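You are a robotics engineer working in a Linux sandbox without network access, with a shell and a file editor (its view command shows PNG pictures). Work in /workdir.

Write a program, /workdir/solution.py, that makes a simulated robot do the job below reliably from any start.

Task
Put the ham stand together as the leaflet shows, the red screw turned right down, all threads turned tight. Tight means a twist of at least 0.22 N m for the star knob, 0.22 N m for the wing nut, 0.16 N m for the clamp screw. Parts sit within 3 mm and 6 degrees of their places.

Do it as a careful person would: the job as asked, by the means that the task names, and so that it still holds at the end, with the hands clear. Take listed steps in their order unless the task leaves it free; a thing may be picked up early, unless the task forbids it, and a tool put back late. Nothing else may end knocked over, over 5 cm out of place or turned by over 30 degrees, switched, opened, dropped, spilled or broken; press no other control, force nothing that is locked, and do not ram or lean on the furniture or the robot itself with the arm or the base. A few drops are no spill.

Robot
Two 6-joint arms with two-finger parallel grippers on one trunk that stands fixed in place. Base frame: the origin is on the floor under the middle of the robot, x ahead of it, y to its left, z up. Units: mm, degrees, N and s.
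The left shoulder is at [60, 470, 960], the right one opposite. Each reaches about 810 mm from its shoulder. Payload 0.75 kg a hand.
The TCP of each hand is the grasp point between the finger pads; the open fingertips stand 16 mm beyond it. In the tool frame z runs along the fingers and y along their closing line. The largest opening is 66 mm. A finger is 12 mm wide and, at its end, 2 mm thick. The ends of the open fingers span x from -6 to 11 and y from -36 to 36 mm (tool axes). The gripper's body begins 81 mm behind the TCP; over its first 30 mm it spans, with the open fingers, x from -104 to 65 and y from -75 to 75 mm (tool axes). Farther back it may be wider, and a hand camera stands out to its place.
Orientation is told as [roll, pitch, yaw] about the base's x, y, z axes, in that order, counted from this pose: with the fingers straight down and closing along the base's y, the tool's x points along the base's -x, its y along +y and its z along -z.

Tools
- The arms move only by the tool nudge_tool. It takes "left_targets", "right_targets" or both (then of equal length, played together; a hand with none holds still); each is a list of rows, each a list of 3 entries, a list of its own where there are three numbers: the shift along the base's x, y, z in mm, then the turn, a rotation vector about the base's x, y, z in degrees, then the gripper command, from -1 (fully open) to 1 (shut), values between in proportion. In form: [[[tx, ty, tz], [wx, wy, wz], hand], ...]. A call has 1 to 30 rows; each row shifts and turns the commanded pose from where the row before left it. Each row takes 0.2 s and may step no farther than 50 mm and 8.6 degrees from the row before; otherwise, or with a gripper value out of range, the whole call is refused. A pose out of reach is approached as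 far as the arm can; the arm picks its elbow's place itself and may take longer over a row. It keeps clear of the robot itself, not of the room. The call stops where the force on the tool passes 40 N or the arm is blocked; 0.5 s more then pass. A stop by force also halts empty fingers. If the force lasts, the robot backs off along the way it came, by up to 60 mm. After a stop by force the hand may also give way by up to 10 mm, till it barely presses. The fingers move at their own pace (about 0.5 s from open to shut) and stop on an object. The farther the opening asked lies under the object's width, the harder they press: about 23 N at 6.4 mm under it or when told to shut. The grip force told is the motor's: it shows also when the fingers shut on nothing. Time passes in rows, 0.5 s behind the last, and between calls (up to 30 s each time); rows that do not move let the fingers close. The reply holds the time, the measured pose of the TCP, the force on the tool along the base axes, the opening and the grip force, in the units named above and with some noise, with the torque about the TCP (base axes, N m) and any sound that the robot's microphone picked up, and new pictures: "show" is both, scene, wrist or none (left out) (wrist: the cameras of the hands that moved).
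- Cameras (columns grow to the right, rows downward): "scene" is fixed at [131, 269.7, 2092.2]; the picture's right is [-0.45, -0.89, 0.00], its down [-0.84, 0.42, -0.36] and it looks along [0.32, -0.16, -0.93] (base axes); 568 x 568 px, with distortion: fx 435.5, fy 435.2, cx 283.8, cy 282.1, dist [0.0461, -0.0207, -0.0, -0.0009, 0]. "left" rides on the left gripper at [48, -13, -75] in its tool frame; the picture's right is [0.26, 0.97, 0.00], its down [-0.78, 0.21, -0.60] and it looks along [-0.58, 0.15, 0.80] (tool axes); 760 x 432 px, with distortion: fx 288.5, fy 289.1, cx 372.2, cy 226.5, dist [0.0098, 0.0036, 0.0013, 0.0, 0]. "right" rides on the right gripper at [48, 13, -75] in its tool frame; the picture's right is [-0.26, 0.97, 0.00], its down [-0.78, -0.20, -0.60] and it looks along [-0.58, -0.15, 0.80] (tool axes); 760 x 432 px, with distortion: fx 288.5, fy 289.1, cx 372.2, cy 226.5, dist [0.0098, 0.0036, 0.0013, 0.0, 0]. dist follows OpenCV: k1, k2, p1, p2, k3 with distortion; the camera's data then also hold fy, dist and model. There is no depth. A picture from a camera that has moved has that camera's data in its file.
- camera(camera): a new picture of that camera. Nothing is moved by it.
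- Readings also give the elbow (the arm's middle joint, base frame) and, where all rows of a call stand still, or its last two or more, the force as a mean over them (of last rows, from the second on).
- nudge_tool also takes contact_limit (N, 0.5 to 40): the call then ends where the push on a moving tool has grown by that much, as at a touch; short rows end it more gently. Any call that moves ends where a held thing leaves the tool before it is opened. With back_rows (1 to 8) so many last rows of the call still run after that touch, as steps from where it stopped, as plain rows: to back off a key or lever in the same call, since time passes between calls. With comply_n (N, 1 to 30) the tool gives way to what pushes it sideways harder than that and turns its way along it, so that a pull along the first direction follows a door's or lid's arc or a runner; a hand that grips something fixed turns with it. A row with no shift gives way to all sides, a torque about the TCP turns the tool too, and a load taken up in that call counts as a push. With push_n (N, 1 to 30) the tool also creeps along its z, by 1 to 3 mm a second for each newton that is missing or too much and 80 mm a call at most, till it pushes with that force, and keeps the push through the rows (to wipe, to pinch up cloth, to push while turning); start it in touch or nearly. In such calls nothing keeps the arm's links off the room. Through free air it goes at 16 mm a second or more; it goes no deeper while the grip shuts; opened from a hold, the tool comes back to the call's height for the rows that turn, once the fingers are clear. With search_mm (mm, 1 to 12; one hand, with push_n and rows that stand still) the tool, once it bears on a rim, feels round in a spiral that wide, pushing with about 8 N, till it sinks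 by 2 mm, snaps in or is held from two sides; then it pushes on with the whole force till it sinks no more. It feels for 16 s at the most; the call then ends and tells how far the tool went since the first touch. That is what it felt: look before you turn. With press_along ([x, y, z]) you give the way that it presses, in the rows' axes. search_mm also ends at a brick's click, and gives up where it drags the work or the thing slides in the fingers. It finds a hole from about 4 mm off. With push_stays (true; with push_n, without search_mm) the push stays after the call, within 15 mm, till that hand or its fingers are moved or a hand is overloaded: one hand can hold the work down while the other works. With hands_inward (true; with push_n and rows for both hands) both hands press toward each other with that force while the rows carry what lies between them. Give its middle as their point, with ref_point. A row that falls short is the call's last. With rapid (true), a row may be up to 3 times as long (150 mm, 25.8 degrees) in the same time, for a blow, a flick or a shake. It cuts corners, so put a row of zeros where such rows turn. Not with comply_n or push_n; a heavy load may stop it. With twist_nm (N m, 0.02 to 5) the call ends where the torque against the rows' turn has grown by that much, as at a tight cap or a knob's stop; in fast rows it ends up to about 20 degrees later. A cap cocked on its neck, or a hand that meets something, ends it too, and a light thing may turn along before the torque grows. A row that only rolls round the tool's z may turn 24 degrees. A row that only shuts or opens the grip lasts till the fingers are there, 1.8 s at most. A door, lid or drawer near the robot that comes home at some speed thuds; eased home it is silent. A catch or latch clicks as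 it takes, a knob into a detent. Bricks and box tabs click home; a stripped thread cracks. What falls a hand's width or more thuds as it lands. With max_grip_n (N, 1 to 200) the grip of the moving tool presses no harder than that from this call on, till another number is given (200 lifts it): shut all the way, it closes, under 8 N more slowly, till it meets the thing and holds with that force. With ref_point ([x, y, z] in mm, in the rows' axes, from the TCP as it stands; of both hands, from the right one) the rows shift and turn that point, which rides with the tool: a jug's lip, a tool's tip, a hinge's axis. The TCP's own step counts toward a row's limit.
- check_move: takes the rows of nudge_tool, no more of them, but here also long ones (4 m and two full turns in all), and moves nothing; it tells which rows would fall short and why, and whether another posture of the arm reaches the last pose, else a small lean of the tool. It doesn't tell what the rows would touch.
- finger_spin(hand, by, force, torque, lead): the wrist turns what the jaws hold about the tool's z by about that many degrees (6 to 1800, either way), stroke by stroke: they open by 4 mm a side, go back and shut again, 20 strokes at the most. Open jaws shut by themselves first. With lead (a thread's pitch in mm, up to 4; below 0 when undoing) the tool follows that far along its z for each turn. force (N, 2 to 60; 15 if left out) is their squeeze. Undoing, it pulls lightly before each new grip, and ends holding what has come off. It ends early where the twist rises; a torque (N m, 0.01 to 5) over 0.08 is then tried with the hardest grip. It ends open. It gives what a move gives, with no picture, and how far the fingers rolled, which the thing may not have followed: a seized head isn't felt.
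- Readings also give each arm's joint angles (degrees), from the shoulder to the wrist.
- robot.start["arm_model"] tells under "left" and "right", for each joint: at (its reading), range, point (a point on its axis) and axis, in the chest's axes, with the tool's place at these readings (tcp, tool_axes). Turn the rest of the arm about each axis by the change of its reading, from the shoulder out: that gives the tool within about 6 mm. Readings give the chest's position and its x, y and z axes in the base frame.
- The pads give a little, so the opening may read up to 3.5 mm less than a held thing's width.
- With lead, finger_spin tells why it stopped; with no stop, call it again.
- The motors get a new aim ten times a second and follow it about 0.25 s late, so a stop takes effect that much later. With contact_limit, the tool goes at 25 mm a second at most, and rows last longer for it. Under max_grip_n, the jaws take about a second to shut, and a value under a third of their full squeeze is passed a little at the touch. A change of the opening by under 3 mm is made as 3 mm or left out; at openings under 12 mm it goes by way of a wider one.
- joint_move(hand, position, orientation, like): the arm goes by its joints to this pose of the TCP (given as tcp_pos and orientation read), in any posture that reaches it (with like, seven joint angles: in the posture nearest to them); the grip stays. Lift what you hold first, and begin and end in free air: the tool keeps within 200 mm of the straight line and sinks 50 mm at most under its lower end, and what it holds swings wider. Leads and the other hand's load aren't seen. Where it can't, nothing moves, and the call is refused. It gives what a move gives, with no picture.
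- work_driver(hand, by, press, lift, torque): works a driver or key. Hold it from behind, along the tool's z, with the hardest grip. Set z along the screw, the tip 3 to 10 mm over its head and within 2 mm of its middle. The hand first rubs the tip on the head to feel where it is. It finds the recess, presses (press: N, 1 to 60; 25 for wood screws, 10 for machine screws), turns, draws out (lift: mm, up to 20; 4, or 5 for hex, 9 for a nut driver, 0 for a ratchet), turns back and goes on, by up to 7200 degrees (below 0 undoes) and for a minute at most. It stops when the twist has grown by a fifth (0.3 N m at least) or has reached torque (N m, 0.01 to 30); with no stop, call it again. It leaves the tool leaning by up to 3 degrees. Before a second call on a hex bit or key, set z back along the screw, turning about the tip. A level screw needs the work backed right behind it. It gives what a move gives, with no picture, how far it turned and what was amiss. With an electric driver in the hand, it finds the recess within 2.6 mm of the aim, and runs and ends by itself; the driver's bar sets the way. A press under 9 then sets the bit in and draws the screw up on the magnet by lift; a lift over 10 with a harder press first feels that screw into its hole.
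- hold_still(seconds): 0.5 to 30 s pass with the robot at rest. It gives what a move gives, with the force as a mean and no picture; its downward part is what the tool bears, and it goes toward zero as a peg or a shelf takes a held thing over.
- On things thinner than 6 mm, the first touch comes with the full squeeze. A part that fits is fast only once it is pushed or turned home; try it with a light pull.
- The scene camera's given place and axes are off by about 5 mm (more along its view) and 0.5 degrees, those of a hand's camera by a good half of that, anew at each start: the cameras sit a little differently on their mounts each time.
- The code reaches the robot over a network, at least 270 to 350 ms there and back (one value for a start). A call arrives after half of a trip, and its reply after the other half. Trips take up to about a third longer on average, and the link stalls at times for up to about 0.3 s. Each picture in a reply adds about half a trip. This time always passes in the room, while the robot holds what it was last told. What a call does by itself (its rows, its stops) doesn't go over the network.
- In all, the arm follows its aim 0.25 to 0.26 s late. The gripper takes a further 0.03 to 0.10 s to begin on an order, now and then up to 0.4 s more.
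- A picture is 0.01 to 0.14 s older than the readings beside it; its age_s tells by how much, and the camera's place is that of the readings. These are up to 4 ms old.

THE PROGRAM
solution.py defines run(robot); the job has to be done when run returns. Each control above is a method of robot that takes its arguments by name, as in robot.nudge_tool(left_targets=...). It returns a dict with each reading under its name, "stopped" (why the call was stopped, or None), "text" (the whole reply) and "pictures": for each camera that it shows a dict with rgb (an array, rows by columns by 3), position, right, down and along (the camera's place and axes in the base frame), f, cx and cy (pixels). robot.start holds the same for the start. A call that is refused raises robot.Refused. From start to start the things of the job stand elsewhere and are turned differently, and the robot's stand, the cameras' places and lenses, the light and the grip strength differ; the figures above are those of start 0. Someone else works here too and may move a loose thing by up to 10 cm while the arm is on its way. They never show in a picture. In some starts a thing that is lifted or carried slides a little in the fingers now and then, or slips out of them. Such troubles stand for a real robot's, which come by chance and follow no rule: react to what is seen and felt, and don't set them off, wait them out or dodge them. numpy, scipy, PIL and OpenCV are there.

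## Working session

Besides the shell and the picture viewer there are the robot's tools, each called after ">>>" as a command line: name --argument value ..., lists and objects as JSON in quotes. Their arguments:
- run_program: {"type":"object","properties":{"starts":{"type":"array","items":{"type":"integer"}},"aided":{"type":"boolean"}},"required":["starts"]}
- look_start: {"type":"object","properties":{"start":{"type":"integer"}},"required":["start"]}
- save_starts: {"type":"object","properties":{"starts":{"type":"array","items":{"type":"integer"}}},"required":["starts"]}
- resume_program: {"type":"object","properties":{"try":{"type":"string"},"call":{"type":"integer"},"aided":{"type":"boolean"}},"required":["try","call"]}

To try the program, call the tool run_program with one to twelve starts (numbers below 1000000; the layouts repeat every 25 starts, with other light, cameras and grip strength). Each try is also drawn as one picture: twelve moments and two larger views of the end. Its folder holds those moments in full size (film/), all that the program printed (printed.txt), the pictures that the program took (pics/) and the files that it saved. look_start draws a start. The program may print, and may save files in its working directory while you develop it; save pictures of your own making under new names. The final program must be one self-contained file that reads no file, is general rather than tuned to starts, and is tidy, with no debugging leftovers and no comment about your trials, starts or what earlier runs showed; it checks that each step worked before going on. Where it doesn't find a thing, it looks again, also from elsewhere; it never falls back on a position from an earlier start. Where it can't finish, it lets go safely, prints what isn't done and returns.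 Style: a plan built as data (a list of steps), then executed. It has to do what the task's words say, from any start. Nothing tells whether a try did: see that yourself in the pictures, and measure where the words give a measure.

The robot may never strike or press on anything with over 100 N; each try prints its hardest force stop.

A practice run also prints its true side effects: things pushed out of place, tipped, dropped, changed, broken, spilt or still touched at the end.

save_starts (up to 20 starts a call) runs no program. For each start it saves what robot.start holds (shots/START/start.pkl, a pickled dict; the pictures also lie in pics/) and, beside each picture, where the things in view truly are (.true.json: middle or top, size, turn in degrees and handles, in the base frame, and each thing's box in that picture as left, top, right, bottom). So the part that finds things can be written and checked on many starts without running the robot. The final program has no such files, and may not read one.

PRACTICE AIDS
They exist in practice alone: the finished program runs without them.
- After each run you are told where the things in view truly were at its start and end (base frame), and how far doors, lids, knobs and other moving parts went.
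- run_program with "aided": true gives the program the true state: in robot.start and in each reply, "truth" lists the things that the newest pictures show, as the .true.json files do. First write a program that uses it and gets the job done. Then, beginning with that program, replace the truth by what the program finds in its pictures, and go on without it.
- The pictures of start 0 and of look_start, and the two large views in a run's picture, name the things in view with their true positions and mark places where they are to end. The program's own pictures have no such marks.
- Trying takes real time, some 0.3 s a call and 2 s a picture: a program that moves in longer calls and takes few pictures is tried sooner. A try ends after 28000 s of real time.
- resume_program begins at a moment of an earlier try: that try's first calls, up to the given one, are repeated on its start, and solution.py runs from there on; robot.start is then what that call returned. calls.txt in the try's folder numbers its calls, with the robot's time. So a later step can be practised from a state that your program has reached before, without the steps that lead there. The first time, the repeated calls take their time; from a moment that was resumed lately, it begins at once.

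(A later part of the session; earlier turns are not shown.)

```bash
cd /workdir; tail -3 train5.log; ps aux | grep -c "train.py"; wc -l src/*.py; cat cfg.py; cat mk.sh
```

```text
22000 [0.6575 0.0399] [0.2354 0.0162] 5667
24000 [0.6648 0.0405] [0.2309 0.0145] 6330
26000 [0.656 0.04 ] [0.2316 0.0148] 6792
3
    15 src/00_head.py
   168 src/10_geometry.py
   126 src/20_shapes.py
   250 src/30_arm.py
   137 src/35_room.py
    58 src/38_net.py
   218 src/40_camera.py
   181 src/55_fit.py
    60 src/60_routes.py
   311 src/65_grasps.py
   216 src/70_bench.py
   553 src/80_job.py
    52 src/90_plan.py
    14 src/95_run.py
  1502 src/99_weights.py
  3861 total
GO_ON=False; CAP=600
def STEPS(s): return [0,1,2]
@spy(Thread,'tighten')
def _(f,s):
    st=s.plan(); a=s.arm; s.bench.go(a,a.solve(backed(st,25)),s.bench.room(),opening=25)
    def rep(t): log(t,'q',a.joints.round(2),'tcp',a.tool[:3,3].round(1),'bias',a.bias.round(2))
    def rolls():
        q=a.joints.copy()
        for r in (-115,115,-115): a.follow([np.r_[q[:5],x] for x in np.linspace(a.joints[5],r,29)[1:]],free=False); rep('roll')
    rep('start'); rolls(); a.restate(); rep('restate'); log(SPY.log[-1][3]['text'][:400]); a.anchor(); rolls()
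    a.aimed=np.r_[a.aimed[:5],115]; a.restate(); rep('jm roll');a.aimed=np.r_[a.aimed[:5],-115]; a.restate(); rep('jm roll')
    for d in ([0,0,30],[0,0,-30],[-60,0,30],[0,-80,0],[60,80,-30]):
        a.slide(shifted(a.tool,d)); rep('slide')
    rolls()
    z=forward(a.aimed)[:3,2]
    a.read(SPY.nudge_tool(right_targets=[[[0,0,0],(z*23).tolist(),0.24]]*10)); rep('fast')
    raise GiveUp('done')
cd /workdir && python build.py 'src/*.py' dev_log.py dev_run.py "$@" cfg.py >/dev/null && python -c "import ast;ast.parse(open('solution.py').read())" && echo built
```

```bash
cd /workdir; cat src/80_job.py
```

```text
# ---------------------------------------------------------------------------------------------
# A part in the hand.
# ---------------------------------------------------------------------------------------------
PADS = np.array([(PAD_MIDDLE, side * 12, FINGERTIP - 7) for side in (-1, 1)])
SIGHT_AXES = turn(-28 * EY)         # in the tool's frame: across the camera's sight of the pads, between them, along it
SPIRAL = np.array([0.17 * a * np.array([np.cos(a), np.sin(a), 0]) for a in 3.3 * np.sqrt(np.arange(1, 49))])
CIRCLE = np.array([(np.cos(a), np.sin(a), 0) for a in np.radians(range(0, 360, 60))])


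@dataclass
class Held:
    part: Part
    arm: Arm
    pinch: Pinch
    holds: list             # the ways in which it may be held: the tool in the part's frame
    misses: list = field(default_factory=list)      # the holds under which it has failed to go into its seat

    def __post_init__(self):
        self.hold, self.opening = self.holds[0], self.arm.opening

    @property
    def pose(self):
        return self.arm.tool @ inverse(self.hold)

    @property
    def load(self):
        return apply(inverse(self.hold), self.part.shape.skin)

    @property
    def has_width(self):
        """Whether the fingers stand as far apart as the pinch should leave them."""
        return max(self.pinch.width - 6.5, 0.7) < self.arm.opening < self.pinch.width + 5.5

    @property
    def has_shifted(self):
        """Whether the fingers have felt a change since the last look."""
        return abs(self.arm.opening - self.opening) > 1.5

    @property
    def can_be_seated(self):
        lines = twins(self.part.kind)[:, :3, :3] @ unit(np.array(self.pinch.line, float))
        square = abs(lines @ self.hold[:3, 1]).max() > np.cos(np.radians(20 if self.part.shape.symmetry == 6 else 10))
        return square and self.has_width and len(self.misses) < 3

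    def slid(self, first, second):
        """How much sliding and pivoting lies between two holds, in mm."""
        motion = inverse(first) @ second
        return norm(apply(motion, PADS.mean(0)) - PADS.mean(0)) + norm(turn_vector(motion)) / 3

    def check(self):
        """Fits the part between the fingers; a slide is believed only if the picture clearly speaks for it."""
        arm, part, kind = self.arm, self.part, self.part.kind
        if self.has_shifted:
            arm.grip(0)
        view, tool, part.pose = arm.look(self.pinch.width), arm.tool, self.pose
        doubt = 0.3 if self.has_shifted else 1

        def fitted(hold, spread, reaches, sharp=True):
            return refine({kind: part.shape}, tool @ inverse(hold), [view], spread, reaches, axes=tool[:3, :3] @ SIGHT_AXES, sharp=sharp)

        def best_of(holds):
            fits = [fitted(hold, (0.7, 0.3, 0.3, 0.7, 1.2, 0.7), (1.8, 1.2, 0.9)) for hold in holds]
            judge(kind, fits, [view], (), part.centre)
            worths = [0.7 * fit.share + 0.3 * fit.overlap - 0.08 * sum(self.slid(hold, miss) < 2.5 for miss in self.misses)
                      - doubt * min(0.1 * (slid > 0.1) + 0.007 * slid + 0.02 * age
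                                    for age, slid in enumerate(self.slid(hold, old) for old in self.holds))
                      for fit, hold in zip(fits, holds)]
            return max(zip(worths, fits, holds), key=lambda option: option[0])

        worth, fit, hold = best_of(self.holds)
        if worth < 0.8:
            down = unit(-tool[2, :3] * (1, 0, 1))
            slides = [self.hold @ pose(-shift) for shift in (0 * down, 4 * EX, -4 * EX, 5 * down, 11 * down, 19 * down, -8 * down, -20 * down)]
            slides += [self.hold @ about(PADS.mean(0), side * degrees * EY) for degrees in (8, 18, 32, 55) for side in (-1, 1)]
            slides = [inverse(fitted(slide, (4, 0.5, 2, 1.5, 8, 1.5), reaches, sharp).pose) @ tool
                      for slide in slides for reaches, sharp in (((4, 2.5, 1.5), True), ((8, 5, 3, 2), False))]
            worth, fit, hold = best_of(self.holds + slides)
        if arm.opening < 0.7 and (self.pinch.width > 4 or fit.score < GOOD_FIT):
            raise Lost('the part has slipped out of the fingers')
        self.holds = [hold] + [other for other in self.holds if other is not hold]
        part.pose, self.hold, self.opening = fit.pose, inverse(fit.pose) @ tool, arm.opening
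        return view

    def enter(self, step, seat):
        """Feels the part onto its post or into its hole; tells whether it went in."""
        arm, shape, entry = self.arm, self.part.shape, shifted(seat, step.depth * EZ)
        underside = shape.high[2] * (seat[2, 2] < 0)
        noses = apply(inverse(self.hold), [(x, 0, underside) for x in {-step.spread, step.spread}])
        over, goals = shifted(entry, 3.5 * EZ) @ self.hold, apply(entry @ self.hold, noses)
        needed = min(3.5, 0.6 * (step.lead_in or step.depth))

        def sunk():
            return np.min(goals[:, 2] - apply(arm.tool, noses)[:, 2])

        def rub(offsets):
            arm.follow([pressed + arm.fix(touch, noses, goals + offset, LEVEL) - touch for offset in offsets], free=False)

        arm.slide(over, 6)
        if arm.trim(over, noses, LEVEL, 0.45) > 5 or sunk() < -12:
            return False
        pressed = arm.solve(shifted(arm.tool, -(7 - sunk()) * EZ))
        arm.follow(np.linspace(arm.joints, pressed, 7)[1:], free=False)
        touch = arm.joints
        for offsets in np.split(np.vstack([np.zeros((4, 3)), SPIRAL]), 13):
            if sunk() < needed:
                rub(offsets)
        if step.shallow:
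            pressed = arm.solve(shifted(arm.place(pressed), -3 * EZ))
            rub([*3 * CIRCLE, *3 * CIRCLE, np.zeros(3)])
        return sunk() >= needed

    def lower(self, drop):
        """Wiggles the part that has just gone in down to where it is let go; tells whether it got there."""
        arm, start, top, goal, stalls = self.arm, self.arm.tool, self.pose[2, 3], drop.pose[2, 3] + drop.fall, 0
        while self.pose[2, 3] > goal + 3 and stalls < 4 and not self.has_shifted:
            heights = np.linspace(self.pose[2, 3], max(self.pose[2, 3] - 11, goal - 2), 7)
            path = arm.solve(np.array([shifted(start, (height - top) * EZ) for height in heights]))
            arm.follow([*(arm.nudged(joints, PADS, (1.5 + stalls) * way) for joints, way in zip(path[1:], CIRCLE)), path[-1]], free=False)
            stalls = (stalls + 1) * (self.pose[2, 3] > heights[2])
        if not drop.fall and self.pose[2, 3] < goal + 5:
            arm.slide(shifted(start, (goal - 3 - top) * EZ), 4, free=False)
        self.check()
        return self.pose[2, 3] < goal + 5

    def start_thread(self, room):
        """Gives a threaded part its first turn, in the hold that it came in."""
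        arm, opening = self.arm, self.pinch.opening
        tools = np.array([about(self.pose[:3, 3], -degrees * EZ) @ arm.tool for degrees in range(0, 121, 6)])
        free = np.cumprod(room.risk(arm, tools, opening) + room.risk(arm, backed(tools, 35), opening) < 16)
        if free.sum() > 1:
            arm.follow(arm.solve(shifted(tools[free > 0], -2.5 * EZ)), free=False)

    def touch_down(self, drop):
        tool = shifted(drop.pose, drop.fall * EZ) @ self.hold
        self.arm.slide(shifted(tool, 5 * EZ), 8)
        self.arm.slide(shifted(tool, -3.5 * EZ * (drop.fall == 0)), 3, free=False)


# ---------------------------------------------------------------------------------------------
# Turning a threaded part tight.
# ---------------------------------------------------------------------------------------------
PITCH = 1.25
GRIPS = {'nut': (8, 4, 26), 'knob': (21.5, 8.5, 45), 'screw': (40.5, 7, 35)}    # the grip's height, its depth and the jaws' opening
SWING, GENTLE_SWING = 7.5, 1.25     # degrees a row
TWIST_MARGIN = 1.25
ROLL_FRICTION = 0.09                # N m


def crossings(costs, swerves, longest):
    """The cheapest ways of growing length along a ring of rows, with these costs for a change of column: their costs and cells."""
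    totals = [costs]
    for _ in range(longest):
        totals.append(costs + np.roll((totals[-1][:, None] + swerves).min(-1), 1, 0))
        cells = [np.unravel_index(totals[-1].argmin(), costs.shape)]
        for total in totals[-2::-1]:
            row, column = cells[-1]
            cells.append((row - 1, (total[row - 1] + swerves[column]).argmin()))
        yield totals[-1].min(), np.transpose(cells)


class Thread:
    """A part on its thread. A leaning hand swings round the axis in strokes: clockwise shut, and back open."""
    leans = box(range(-60, 61, 4), (0,), (0,))[:, :2]   # how the hand may tilt about the jaws' line, and how that line may slant
    weights = LEVEL     # how much it matters to begin a stroke in the right place
    lift = 0            # how far the hand draws back between strokes
    give = 0            # how far the fingertips may be held up by what lies under the part
    first = 0           # where on its swing the hand begins the next stroke

    def __init__(self, bench, step):
        self.bench, self.step, self.part, self.seat = bench, step, step.part, bench.seat(step)
        self.height, self.yaw = self.part.pose[2, 3] - self.seat[2, 3], heading(self.part.pose[:3, 0])
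        self.opening, self.arm, self.holds = GRIPS[step.kind][2], None, None
        self.lowest, self.at, self.in_doubt = 0, 0, False

    def placed(self, height, bearing=0):
        return pose(self.seat[:3, 3] + height * EZ, turn(bearing * EZ))

    @property
    def tools(self):
        return self.placed(self.height) @ self.holds

    def holds_at(self, bearings, leans):
        """The tool's poses in the part's frame."""
        (height, depth, _), rotations = GRIPS[self.part.kind], hinge(2, bearings) @ hinge(0, leans[..., 1]) @ aim(0, leans[..., 0])
        holds = np.tile(np.eye(4), rotations.shape[:-2] + (1, 1))
        holds[..., :3, :3], holds[..., :3, 3] = rotations, height * EZ + rotations @ (-PAD_MIDDLE, 0, depth - FINGERTIP)
        return holds

    def span_cost(self, span):
        return 600 / span + (55 / span) ** 6 if span <= 180 else np.inf

    def options(self):
        """Ways to swing round the part till it is as low as planned: their cost, the arm and the holds."""
        room, holds = self.bench.room(self.part), self.holds_at(np.arange(0, 360, SWING)[:, None], self.leans)
        low, high = (self.placed(up + self.give) @ holds.reshape(-1, 4, 4) for up in (self.lowest, self.height))
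        changes = abs(self.leans[:, None] - self.leans)
        swerves = np.where(changes.max(-1) > 5, np.inf, changes.sum(-1) / 40)
        for arm in self.bench.arms:
            risks = room.risk_along(arm, [low, high, backed(high, max(self.lift, 25))], self.opening).reshape(holds.shape[:2])
            for cost, (rows, columns) in crossings((risks / 6) ** 2 + np.sum((self.leans / (150, 22)) ** 2, -1), swerves, 26):
                leans = cv2.blur(self.leans[columns], (1, 3), borderType=cv2.BORDER_REPLICATE)
                yield cost + self.span_cost(SWING * (len(rows) - 1)), arm, self.holds_at(SWING * rows, leans)

    def plan(self):
        """Chooses how to turn it: all the way down, or only part of the way if that leaves more room."""
        for self.lowest in [0] + [height for height in (4, 8, 12) if height < self.height - 2 and not self.lift]:
            cost, self.arm, self.holds = min(self.options(), key=lambda option: option[0])
            if cost < 9:
                return
        if cost == np.inf:
            raise Trouble('there is no room to turn it')

    def watch(self):
        """Fits how far the part has turned and sunk."""
        part, view, blockers = self.part, self.arm.look(), self.bench.blockers(self.part.centre, self.part)
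        fits = [refine({part.kind: part.shape}, part.pose @ spun(EZ, yaw), [view], (0.4, 0.4, 2, 0.3, 0.3, 15), (4, 2, 1.2, 0.8), blockers)
                for yaw in np.arange(0, 360 / part.shape.symmetry, 30)]
        judge(part.kind, fits, [view], blockers)
        fit = max(fits, key=lambda fit: fit.score + 0.03 * (fit is fits[0]))
        if presence(part.kind, fit.pose, view, blockers) < 0.25:
            raise Trouble('it is not to be seen on its thread')
        if fit.score > GOOD_FIT:
            self.height, self.yaw = max((self.height + fit.pose[2, 3] - self.seat[2, 3]) / 2, 0), heading(fit.pose[:3, 0])
            part.pose = self.placed(self.height, self.yaw)

    def swing_back(self):
        """Opens the hand and takes it to where the next stroke begins."""
        way = np.linspace(self.at, self.first, abs(self.first - self.at) + 1).astype(int)
        rising = [backed(self.tools[self.at], back) for back in range(11, self.lift, 11) if self.arm.width == 0]
        self.arm.width, self.at = self.opening, self.first
        self.arm.follow(self.arm.solve(np.array([*rising, *backed(self.tools[way], self.lift)])), wait=True)

    def close_in(self):
        """Brings the open fingers round the part; tells whether they got there."""
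        return self.arm.trim(self.tools[self.at], PADS, self.weights, 1.1) < 4

    def twist(self, gently):
        """Grips and turns; tells whether the part has stood the whole twist."""
        arm, tools = self.arm, self.tools[self.at:]
        path = arm.solve(shifted(tools, -np.outer(np.minimum(np.arange(len(tools)) * SWING * PITCH / 360, self.height), EZ)))
        if gently:
            path = np.linspace(path[:-1], path[1:], round(SWING / GENTLE_SWING), endpoint=False, axis=1).reshape(-1, 6)[:30]
        try:
            arm.follow(path[1:], free=False, wait=True, twist_nm=TWIST_MARGIN * self.step.twist)
        except Stopped as stop:
            if stop.is_twist or stop.is_slip:
                return stop.is_twist
            raise
        return -arm.torque @ arm.tool[:3, 2] > self.step.twist + ROLL_FRICTION

    def stroke(self, gently):
        """Turns the part by one swing of the hand; tells whether it has stood the whole twist."""
        arm = self.arm
        self.in_doubt, arm.width = not self.close_in(), 0
        stood = not self.in_doubt and self.twist(gently)
        turned = 90 + wrap(heading(self.tools[self.at, :3, 1]) - heading(arm.tool[:3, 1]) - 90)
        self.yaw, self.height = self.yaw - turned, max(self.height - PITCH * turned / 360, 0)
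        self.part.pose = self.placed(self.height, self.yaw)
        self.at = int(np.clip(self.at + round(turned / SWING), 0, len(self.holds) - 1))
        self.swing_back()
        return stood

    def work(self):
        """Strokes as far down as planned; tells whether the part has stood the twist twice running, the second time slowly."""
        stood = 0
        for count in range(1, int(2.5 * 360 * (self.height + 3) / PITCH / SWING / len(self.holds)) + 6):
            stood = (stood + 1) * self.stroke(gently=stood > 0)
            if stood == 2 or self.height < self.lowest:
                return stood == 2
            if count % 4 == 0 or self.in_doubt:
                self.watch()
        raise Trouble('it does not come tight')

    def tighten(self):
        tight = False
        while not tight:
            self.plan()
            self.at = self.first
            start = backed(self.tools[self.at], self.lift)
            self.bench.go(self.arm, self.arm.solve(backed(start, max(25 - self.lift, 0))), self.bench.room(), opening=self.opening)
            try:
                self.arm.slide(start, 8)
                tight = self.work()
            finally:
                self.bench.withdraw(self.arm, self.opening, max(25 - self.lift, 0))


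class WingNut(Thread):
    """The fingers pinch the hub between the wings, slip on against them when it gets hard, and pass over them on the way back."""
    leans = box(range(-45, 46, 5), range(-25, 26, 5), (0,))[:, :2]
    weights = np.diag([1, 1, 0.6])
    lift = 34
    give = 4

    def span_cost(self, span):
        """Only a swing of over half a turn meets the wings however they stand."""
        return 0 if span > 190 else 8 + (190 - span) / 8 if span > 100 else np.inf

    @property
    def first(self):
        leads = (heading(self.holds[:, :3, 1].T) - self.yaw) % 180
        return np.argmax((leads > 50) & (leads < np.clip(242 - SWING * len(leads), 112, 132)))

    def close_in(self):
        if self.at != self.first:
            self.swing_back()
        self.arm.slide(self.tools[self.at], 8, free=False)
        if self.arm.tool[2, 3] > self.tools[self.at, 2, 3] + 11:
            return False
        self.arm.anchor()
        return super().close_in()


# ---------------------------------------------------------------------------------------------
# Carrying out a step.
# ---------------------------------------------------------------------------------------------
class Job(Bench):
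    held = None

    def do(self, step):
        """Works until the step is seen to be done, going on from whatever state a mishap leaves."""
        self.shunned, self.looked_after, views, knocks, tight = [], [], [], 0, False
        for _ in range(20):
            try:
                views = views or self.study_seat(step)
                if step.part not in self.parts:
                    step.part = self.next_part(step)
                if not step.part.seated:
                    planner, tight = Planner(self.arms, self.room(step.part), step, self.seat(step)), False
                    self.held = self.held or self.take(step.part, planner)
                    self.deliver(planner, views)
                if step.part.seated and self.confirm(step):
                    if not step.twist or tight and step.part.pose[2, 3] < self.seat(step)[2, 3] + 2:
                        return
                    (WingNut if step.kind == 'nut' else Thread)(self, step).tighten()
                    tight = True
            except Trouble as trouble:
                print(f'{step.name}: {trouble}')
                knocks += isinstance(trouble, Stopped) and not trouble.is_slip
                if knocks > 2:
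                    raise GiveUp('the arm keeps running into something') from trouble
                if isinstance(trouble, Lost):
                    self.give_up_on(step)
                if isinstance(trouble, Stopped) and not self.held:
                    views = []
        raise GiveUp('too many tries')

    def give_up_on(self, step):
        """Deals with a part that has gone astray: it may have dropped into its seat, or lie anywhere near."""
        part, dropped, self.held = step.part, self.held, None
        if dropped and norm((part.centre - apply(self.seat(step), part.shape.middle))[:2]) < 12:
            part.seated, part.pose = True, shifted(self.seat(step), (step.depth - step.lead_in) * bool(step.twist) * EZ)
        else:
            self.forget(part)

    def host(self, step):
        return next((other for other in PLAN if other.kind == step.host), None)

    def seat(self, step):
        host = self.host(step)
        return nearest_twin(host.kind, host.part.pose, host.seat) @ inverse(host.seat) @ step.seat if host else self.board @ step.seat

    def study_seat(self, step):
        """Two close views of the post or hole that a part goes to."""
        views = self.looks_at(apply(self.seat(step), step.depth * EZ), (110, 140, 180), 2)
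        self.fit_seat(step, views)
        return views

    def fit_seat(self, step, views):
        """Fits the board, and the part that has the step's hole; if the mat has slid, the world's frame goes with it."""
        place, host = step.seat[:3, 3], self.host(step)
        near, far = (refine(STAND, np.eye(4), views, (spread, spread, 0.3, 0.05, 0.05, spread / 4), reaches, self.blockers(place))
                     for spread, reaches in ((1.5, (3, 2, 1.2, 1.2)), (6, (12, 8, 5, 3, 2, 1.2, 1.2))))
        fit = far if far.share > near.share + 0.08 else near
        self.board = fit.pose if fit.share > 0.4 else np.eye(4)
        if norm(apply(self.board, place) - place) > 3:
            for arm in self.arms:
                rebase(arm, [view for view in views if view.arm is arm], inverse(self.board))
            self.board = np.eye(4)
        if host:
            due = self.board @ host.seat
            fit = refine({host.kind: host.part.shape}, due, views, (1, 1, 0.3, 0.2, 0.2, 1), (3, 2, 1.2, 1.2), self.blockers(place, host.part))
            host.part.pose = fit.pose if fit.share > 0.4 and displacement(host.kind, due, fit.pose) < 4 else due

    def next_part(self, step):
        """The loose part of the step's kind that is in its seat already, or else the easiest to build in."""
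        if self.missing(step.kind):
            self.search(step.kind)
        loose = [part for part in self.parts if part.kind == step.kind and not part.seated]
        for part in loose:
            if step.accepts(inverse(self.seat(step)) @ part.pose):
                part.seated = True
                return part
        if len(loose) > 1:
            loose.sort(key=lambda part: Planner(self.arms, self.room(part), step, self.seat(step)).pick(part.pose).cost)
        if not loose:
            raise GiveUp('the part is nowhere to be seen')
        return loose[0]

    def approach(self, part, planner):
        """Brings an open hand before a part and looks until the pick is sure."""
        views = []
        for _ in range(6):
            pick, planned = planner.pick(part.pose), part.pose
            if pick.cost == np.inf:
                self.locate(part, self.looks_at(part.centre, (120, 160, 210), 3))
                raise Trouble('there is no way to take hold of the part')
            arm, before = pick.arm, backed(pick.tool, 40)
            views = [view for view in views if view.arm is arm]
            if not views:
                views = self.looks_at(part.centre, (120, 160, 210), 1, arm, [(before @ arm.mount)[:3, 3]])
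                self.locate(part, views)
            if displacement(part.kind, planned, part.pose) < 7:
                with self.shunning(pick.tool):
                    self.go(arm, arm.solve(before), self.room(), opening=pick.opening)
                views.append(arm.look())
                self.locate(part, views)
                self.catch_up(part, views)
                motion = part.pose @ inverse(planned)
                pick.tool, pick.pose = motion @ pick.tool, motion @ pick.pose
                if displacement(part.kind, planned, part.pose) < 7 and pick_risk(planner.room, arm, pick.tool[None], pick.opening) < np.inf:
                    return pick
                self.shunned.append(pick.tool)
        raise Trouble('the views of the part do not agree')

    @contextmanager
    def shunning(self, tool):
        """Keeps later plans away from a tool pose if there is trouble with it now."""
        try:
            yield
        except Trouble:
            self.shunned.append(tool)
            raise

    def take(self, part, planner):
        pick = self.approach(part, planner)
        arm, pinch = pick.arm, pick.grasp.pinch
        with self.shunning(pick.tool):
            try:
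                for back, pace in ((14, 12), (-0.5, 5)):
                    arm.slide(backed(pick.tool, back), pace)
                    miss = arm.trim(backed(pick.tool, back), PADS, pick.tool[:3, :3] * (1, 1, 0.35 if back < 0 else 0.1), 0.6)
                if miss > 3:
                    raise Trouble('the hand is held up')
                arm.grip(0)
                as_it_lay, line = inverse(pick.pose) @ arm.tool, unit(np.array(pinch.line, float))
                squared_up = about(pinch.point, swing(as_it_lay[:3, 1], line * np.sign(line @ as_it_lay[:3, 1]))) @ as_it_lay
                holds = [shifted(hold, hold[:3, 1] * (hold[:3, 1] @ (pinch.point - hold[:3, 3]))) for hold in (squared_up, as_it_lay)]
                held = Held(part, arm, pinch, holds)
                if not held.has_width:
                    raise Trouble('the fingers have missed their hold')
            except Trouble:
                self.withdraw(arm, pick.opening)
                raise
        self.held = held
        in_seat = norm((part.centre - planner.seat[:3, 3])[:2]) < 6
        arm.slide(shifted(arm.tool, max(30, in_seat * (planner.step.entry + 15 - part.pose[2, 3])) * EZ), 8)
        held.check()
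        return held

    def withdraw(self, arm, opening, distance=35):
        arm.relax()
        arm.grip(opening)
        arm.anchor()
        arm.slide(backed(arm.tool, distance), 8)

    def let_go(self, placement, seated=False):
        held, self.held = self.held, None
        held.part.pose, held.part.seated = placement, seated
        self.withdraw(held.arm, held.pinch.opening)

    def deliver(self, planner, views):
        """Takes the held part to its seat, or to a place for a new hold."""
        held, step, arm = self.held, planner.step, self.held.arm
        if held.has_shifted:
            held.check()
        for _ in range(8):
            drop, planned = planner.drop(arm, held.hold, held.pinch, held.can_be_seated), held.hold
            if drop.cost == np.inf:
                raise GiveUp('there is no place to bring the part to')
            hover = shifted(drop.pose, (step.depth * drop.is_seat + HOVER) * EZ) @ held.hold
            with self.shunning(hover):
                self.go(arm, arm.solve(hover), planner.room, held.load)
            view = held.check()
            if displacement(step.kind, inverse(planned), inverse(held.hold)) > 4:
                continue
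            if not drop.is_seat:
                self.shunned.append(drop.pose @ held.hold)
                held.touch_down(drop)
                return self.let_go(drop.rest)
            self.fit_seat(step, views + [view])
            drop.pose = self.seat(step) @ inverse(planner.seat) @ drop.pose
            if self.insert(step, drop, planner.room):
                return self.let_go(held.pose if step.twist else self.seat(step), seated=True)
            held.misses.append(held.holds[0])
            arm.relax()
            arm.slide(shifted(arm.tool, max(hover[2, 3] - arm.tool[2, 3], 20) * EZ), 8)
            held.check()
        raise Trouble('the part keeps shifting in the fingers')

    def insert(self, step, drop, room):
        """Puts the held part onto its post or into its hole; tells whether it may be let go."""
        held = self.held
        try:
            if not held.enter(step, drop.pose):
                return False
            if not step.twist:
                return held.lower(drop)
            held.check()
            if held.pose[2, 3] > drop.pose[2, 3] + step.depth - 0.4 * step.lead_in:
                return False
            held.start_thread(room)
            return True
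        except Stopped:
            held.check()
            return False

    def confirm(self, step):
        """Tells whether the step's part is seen in its seat, or on its thread; if not, it counts as loose again."""
        part, views, expected = step.part, [], inverse(self.seat(step)) @ step.part.pose
        spread, yaws = ((1, 1, 3, 2, 2, 20), range(0, 360 // part.shape.symmetry, 30)) if step.twist else ((1.5, 1.5, 2, 3, 3, 2), [0])
        for enough in (GOOD_FIT + 0.1, GOOD_FIT - 0.2):
            views += self.looks_at(part.centre, (120, 150, 190), 2, unlike=[view.pose[:3, 3] for view in views])
            self.fit_seat(step, views)
            seat, blockers = self.seat(step), self.blockers(part.centre, part)
            fits = [refine({part.kind: part.shape}, seat @ expected @ spun(EZ, yaw), views, spread, (5, 3, 2, 1.2, 1.2), blockers) for yaw in yaws]
            fit = judge(part.kind, fits, views, blockers)[0]
            if fit.score > enough and step.accepts(inverse(seat) @ fit.pose):
                part.pose = fit.pose
                break
        else:
            part.seated = False
            self.locate(part, views)
        part.seated = step.accepts(inverse(seat) @ part.pose)
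        if part.seated:
            part.pose = pose(seat[:3, 3] * (1, 1, 0) + part.pose[2, 3] * EZ, turn(heading(part.pose[:3, 0]) * EZ)) if step.twist else seat
        return part.seated

    def stand_down(self):
        """Puts down what is still held and takes the hands away."""
        with suppress(Trouble):
            if self.held:
                held, room = self.held, self.room(self.held.part)
                step = next(step for step in PLAN if step.part is held.part)
                drop = Planner(self.arms, room, step, self.seat(step)).drop(held.arm, held.hold, held.pinch, False)
                self.go(held.arm, held.arm.solve(shifted(drop.pose, HOVER * EZ) @ held.hold), room, held.load)
                held.touch_down(drop)
                self.let_go(drop.rest)
        if self.held:
            self.let_go(self.held.pose)
        self.park()
```

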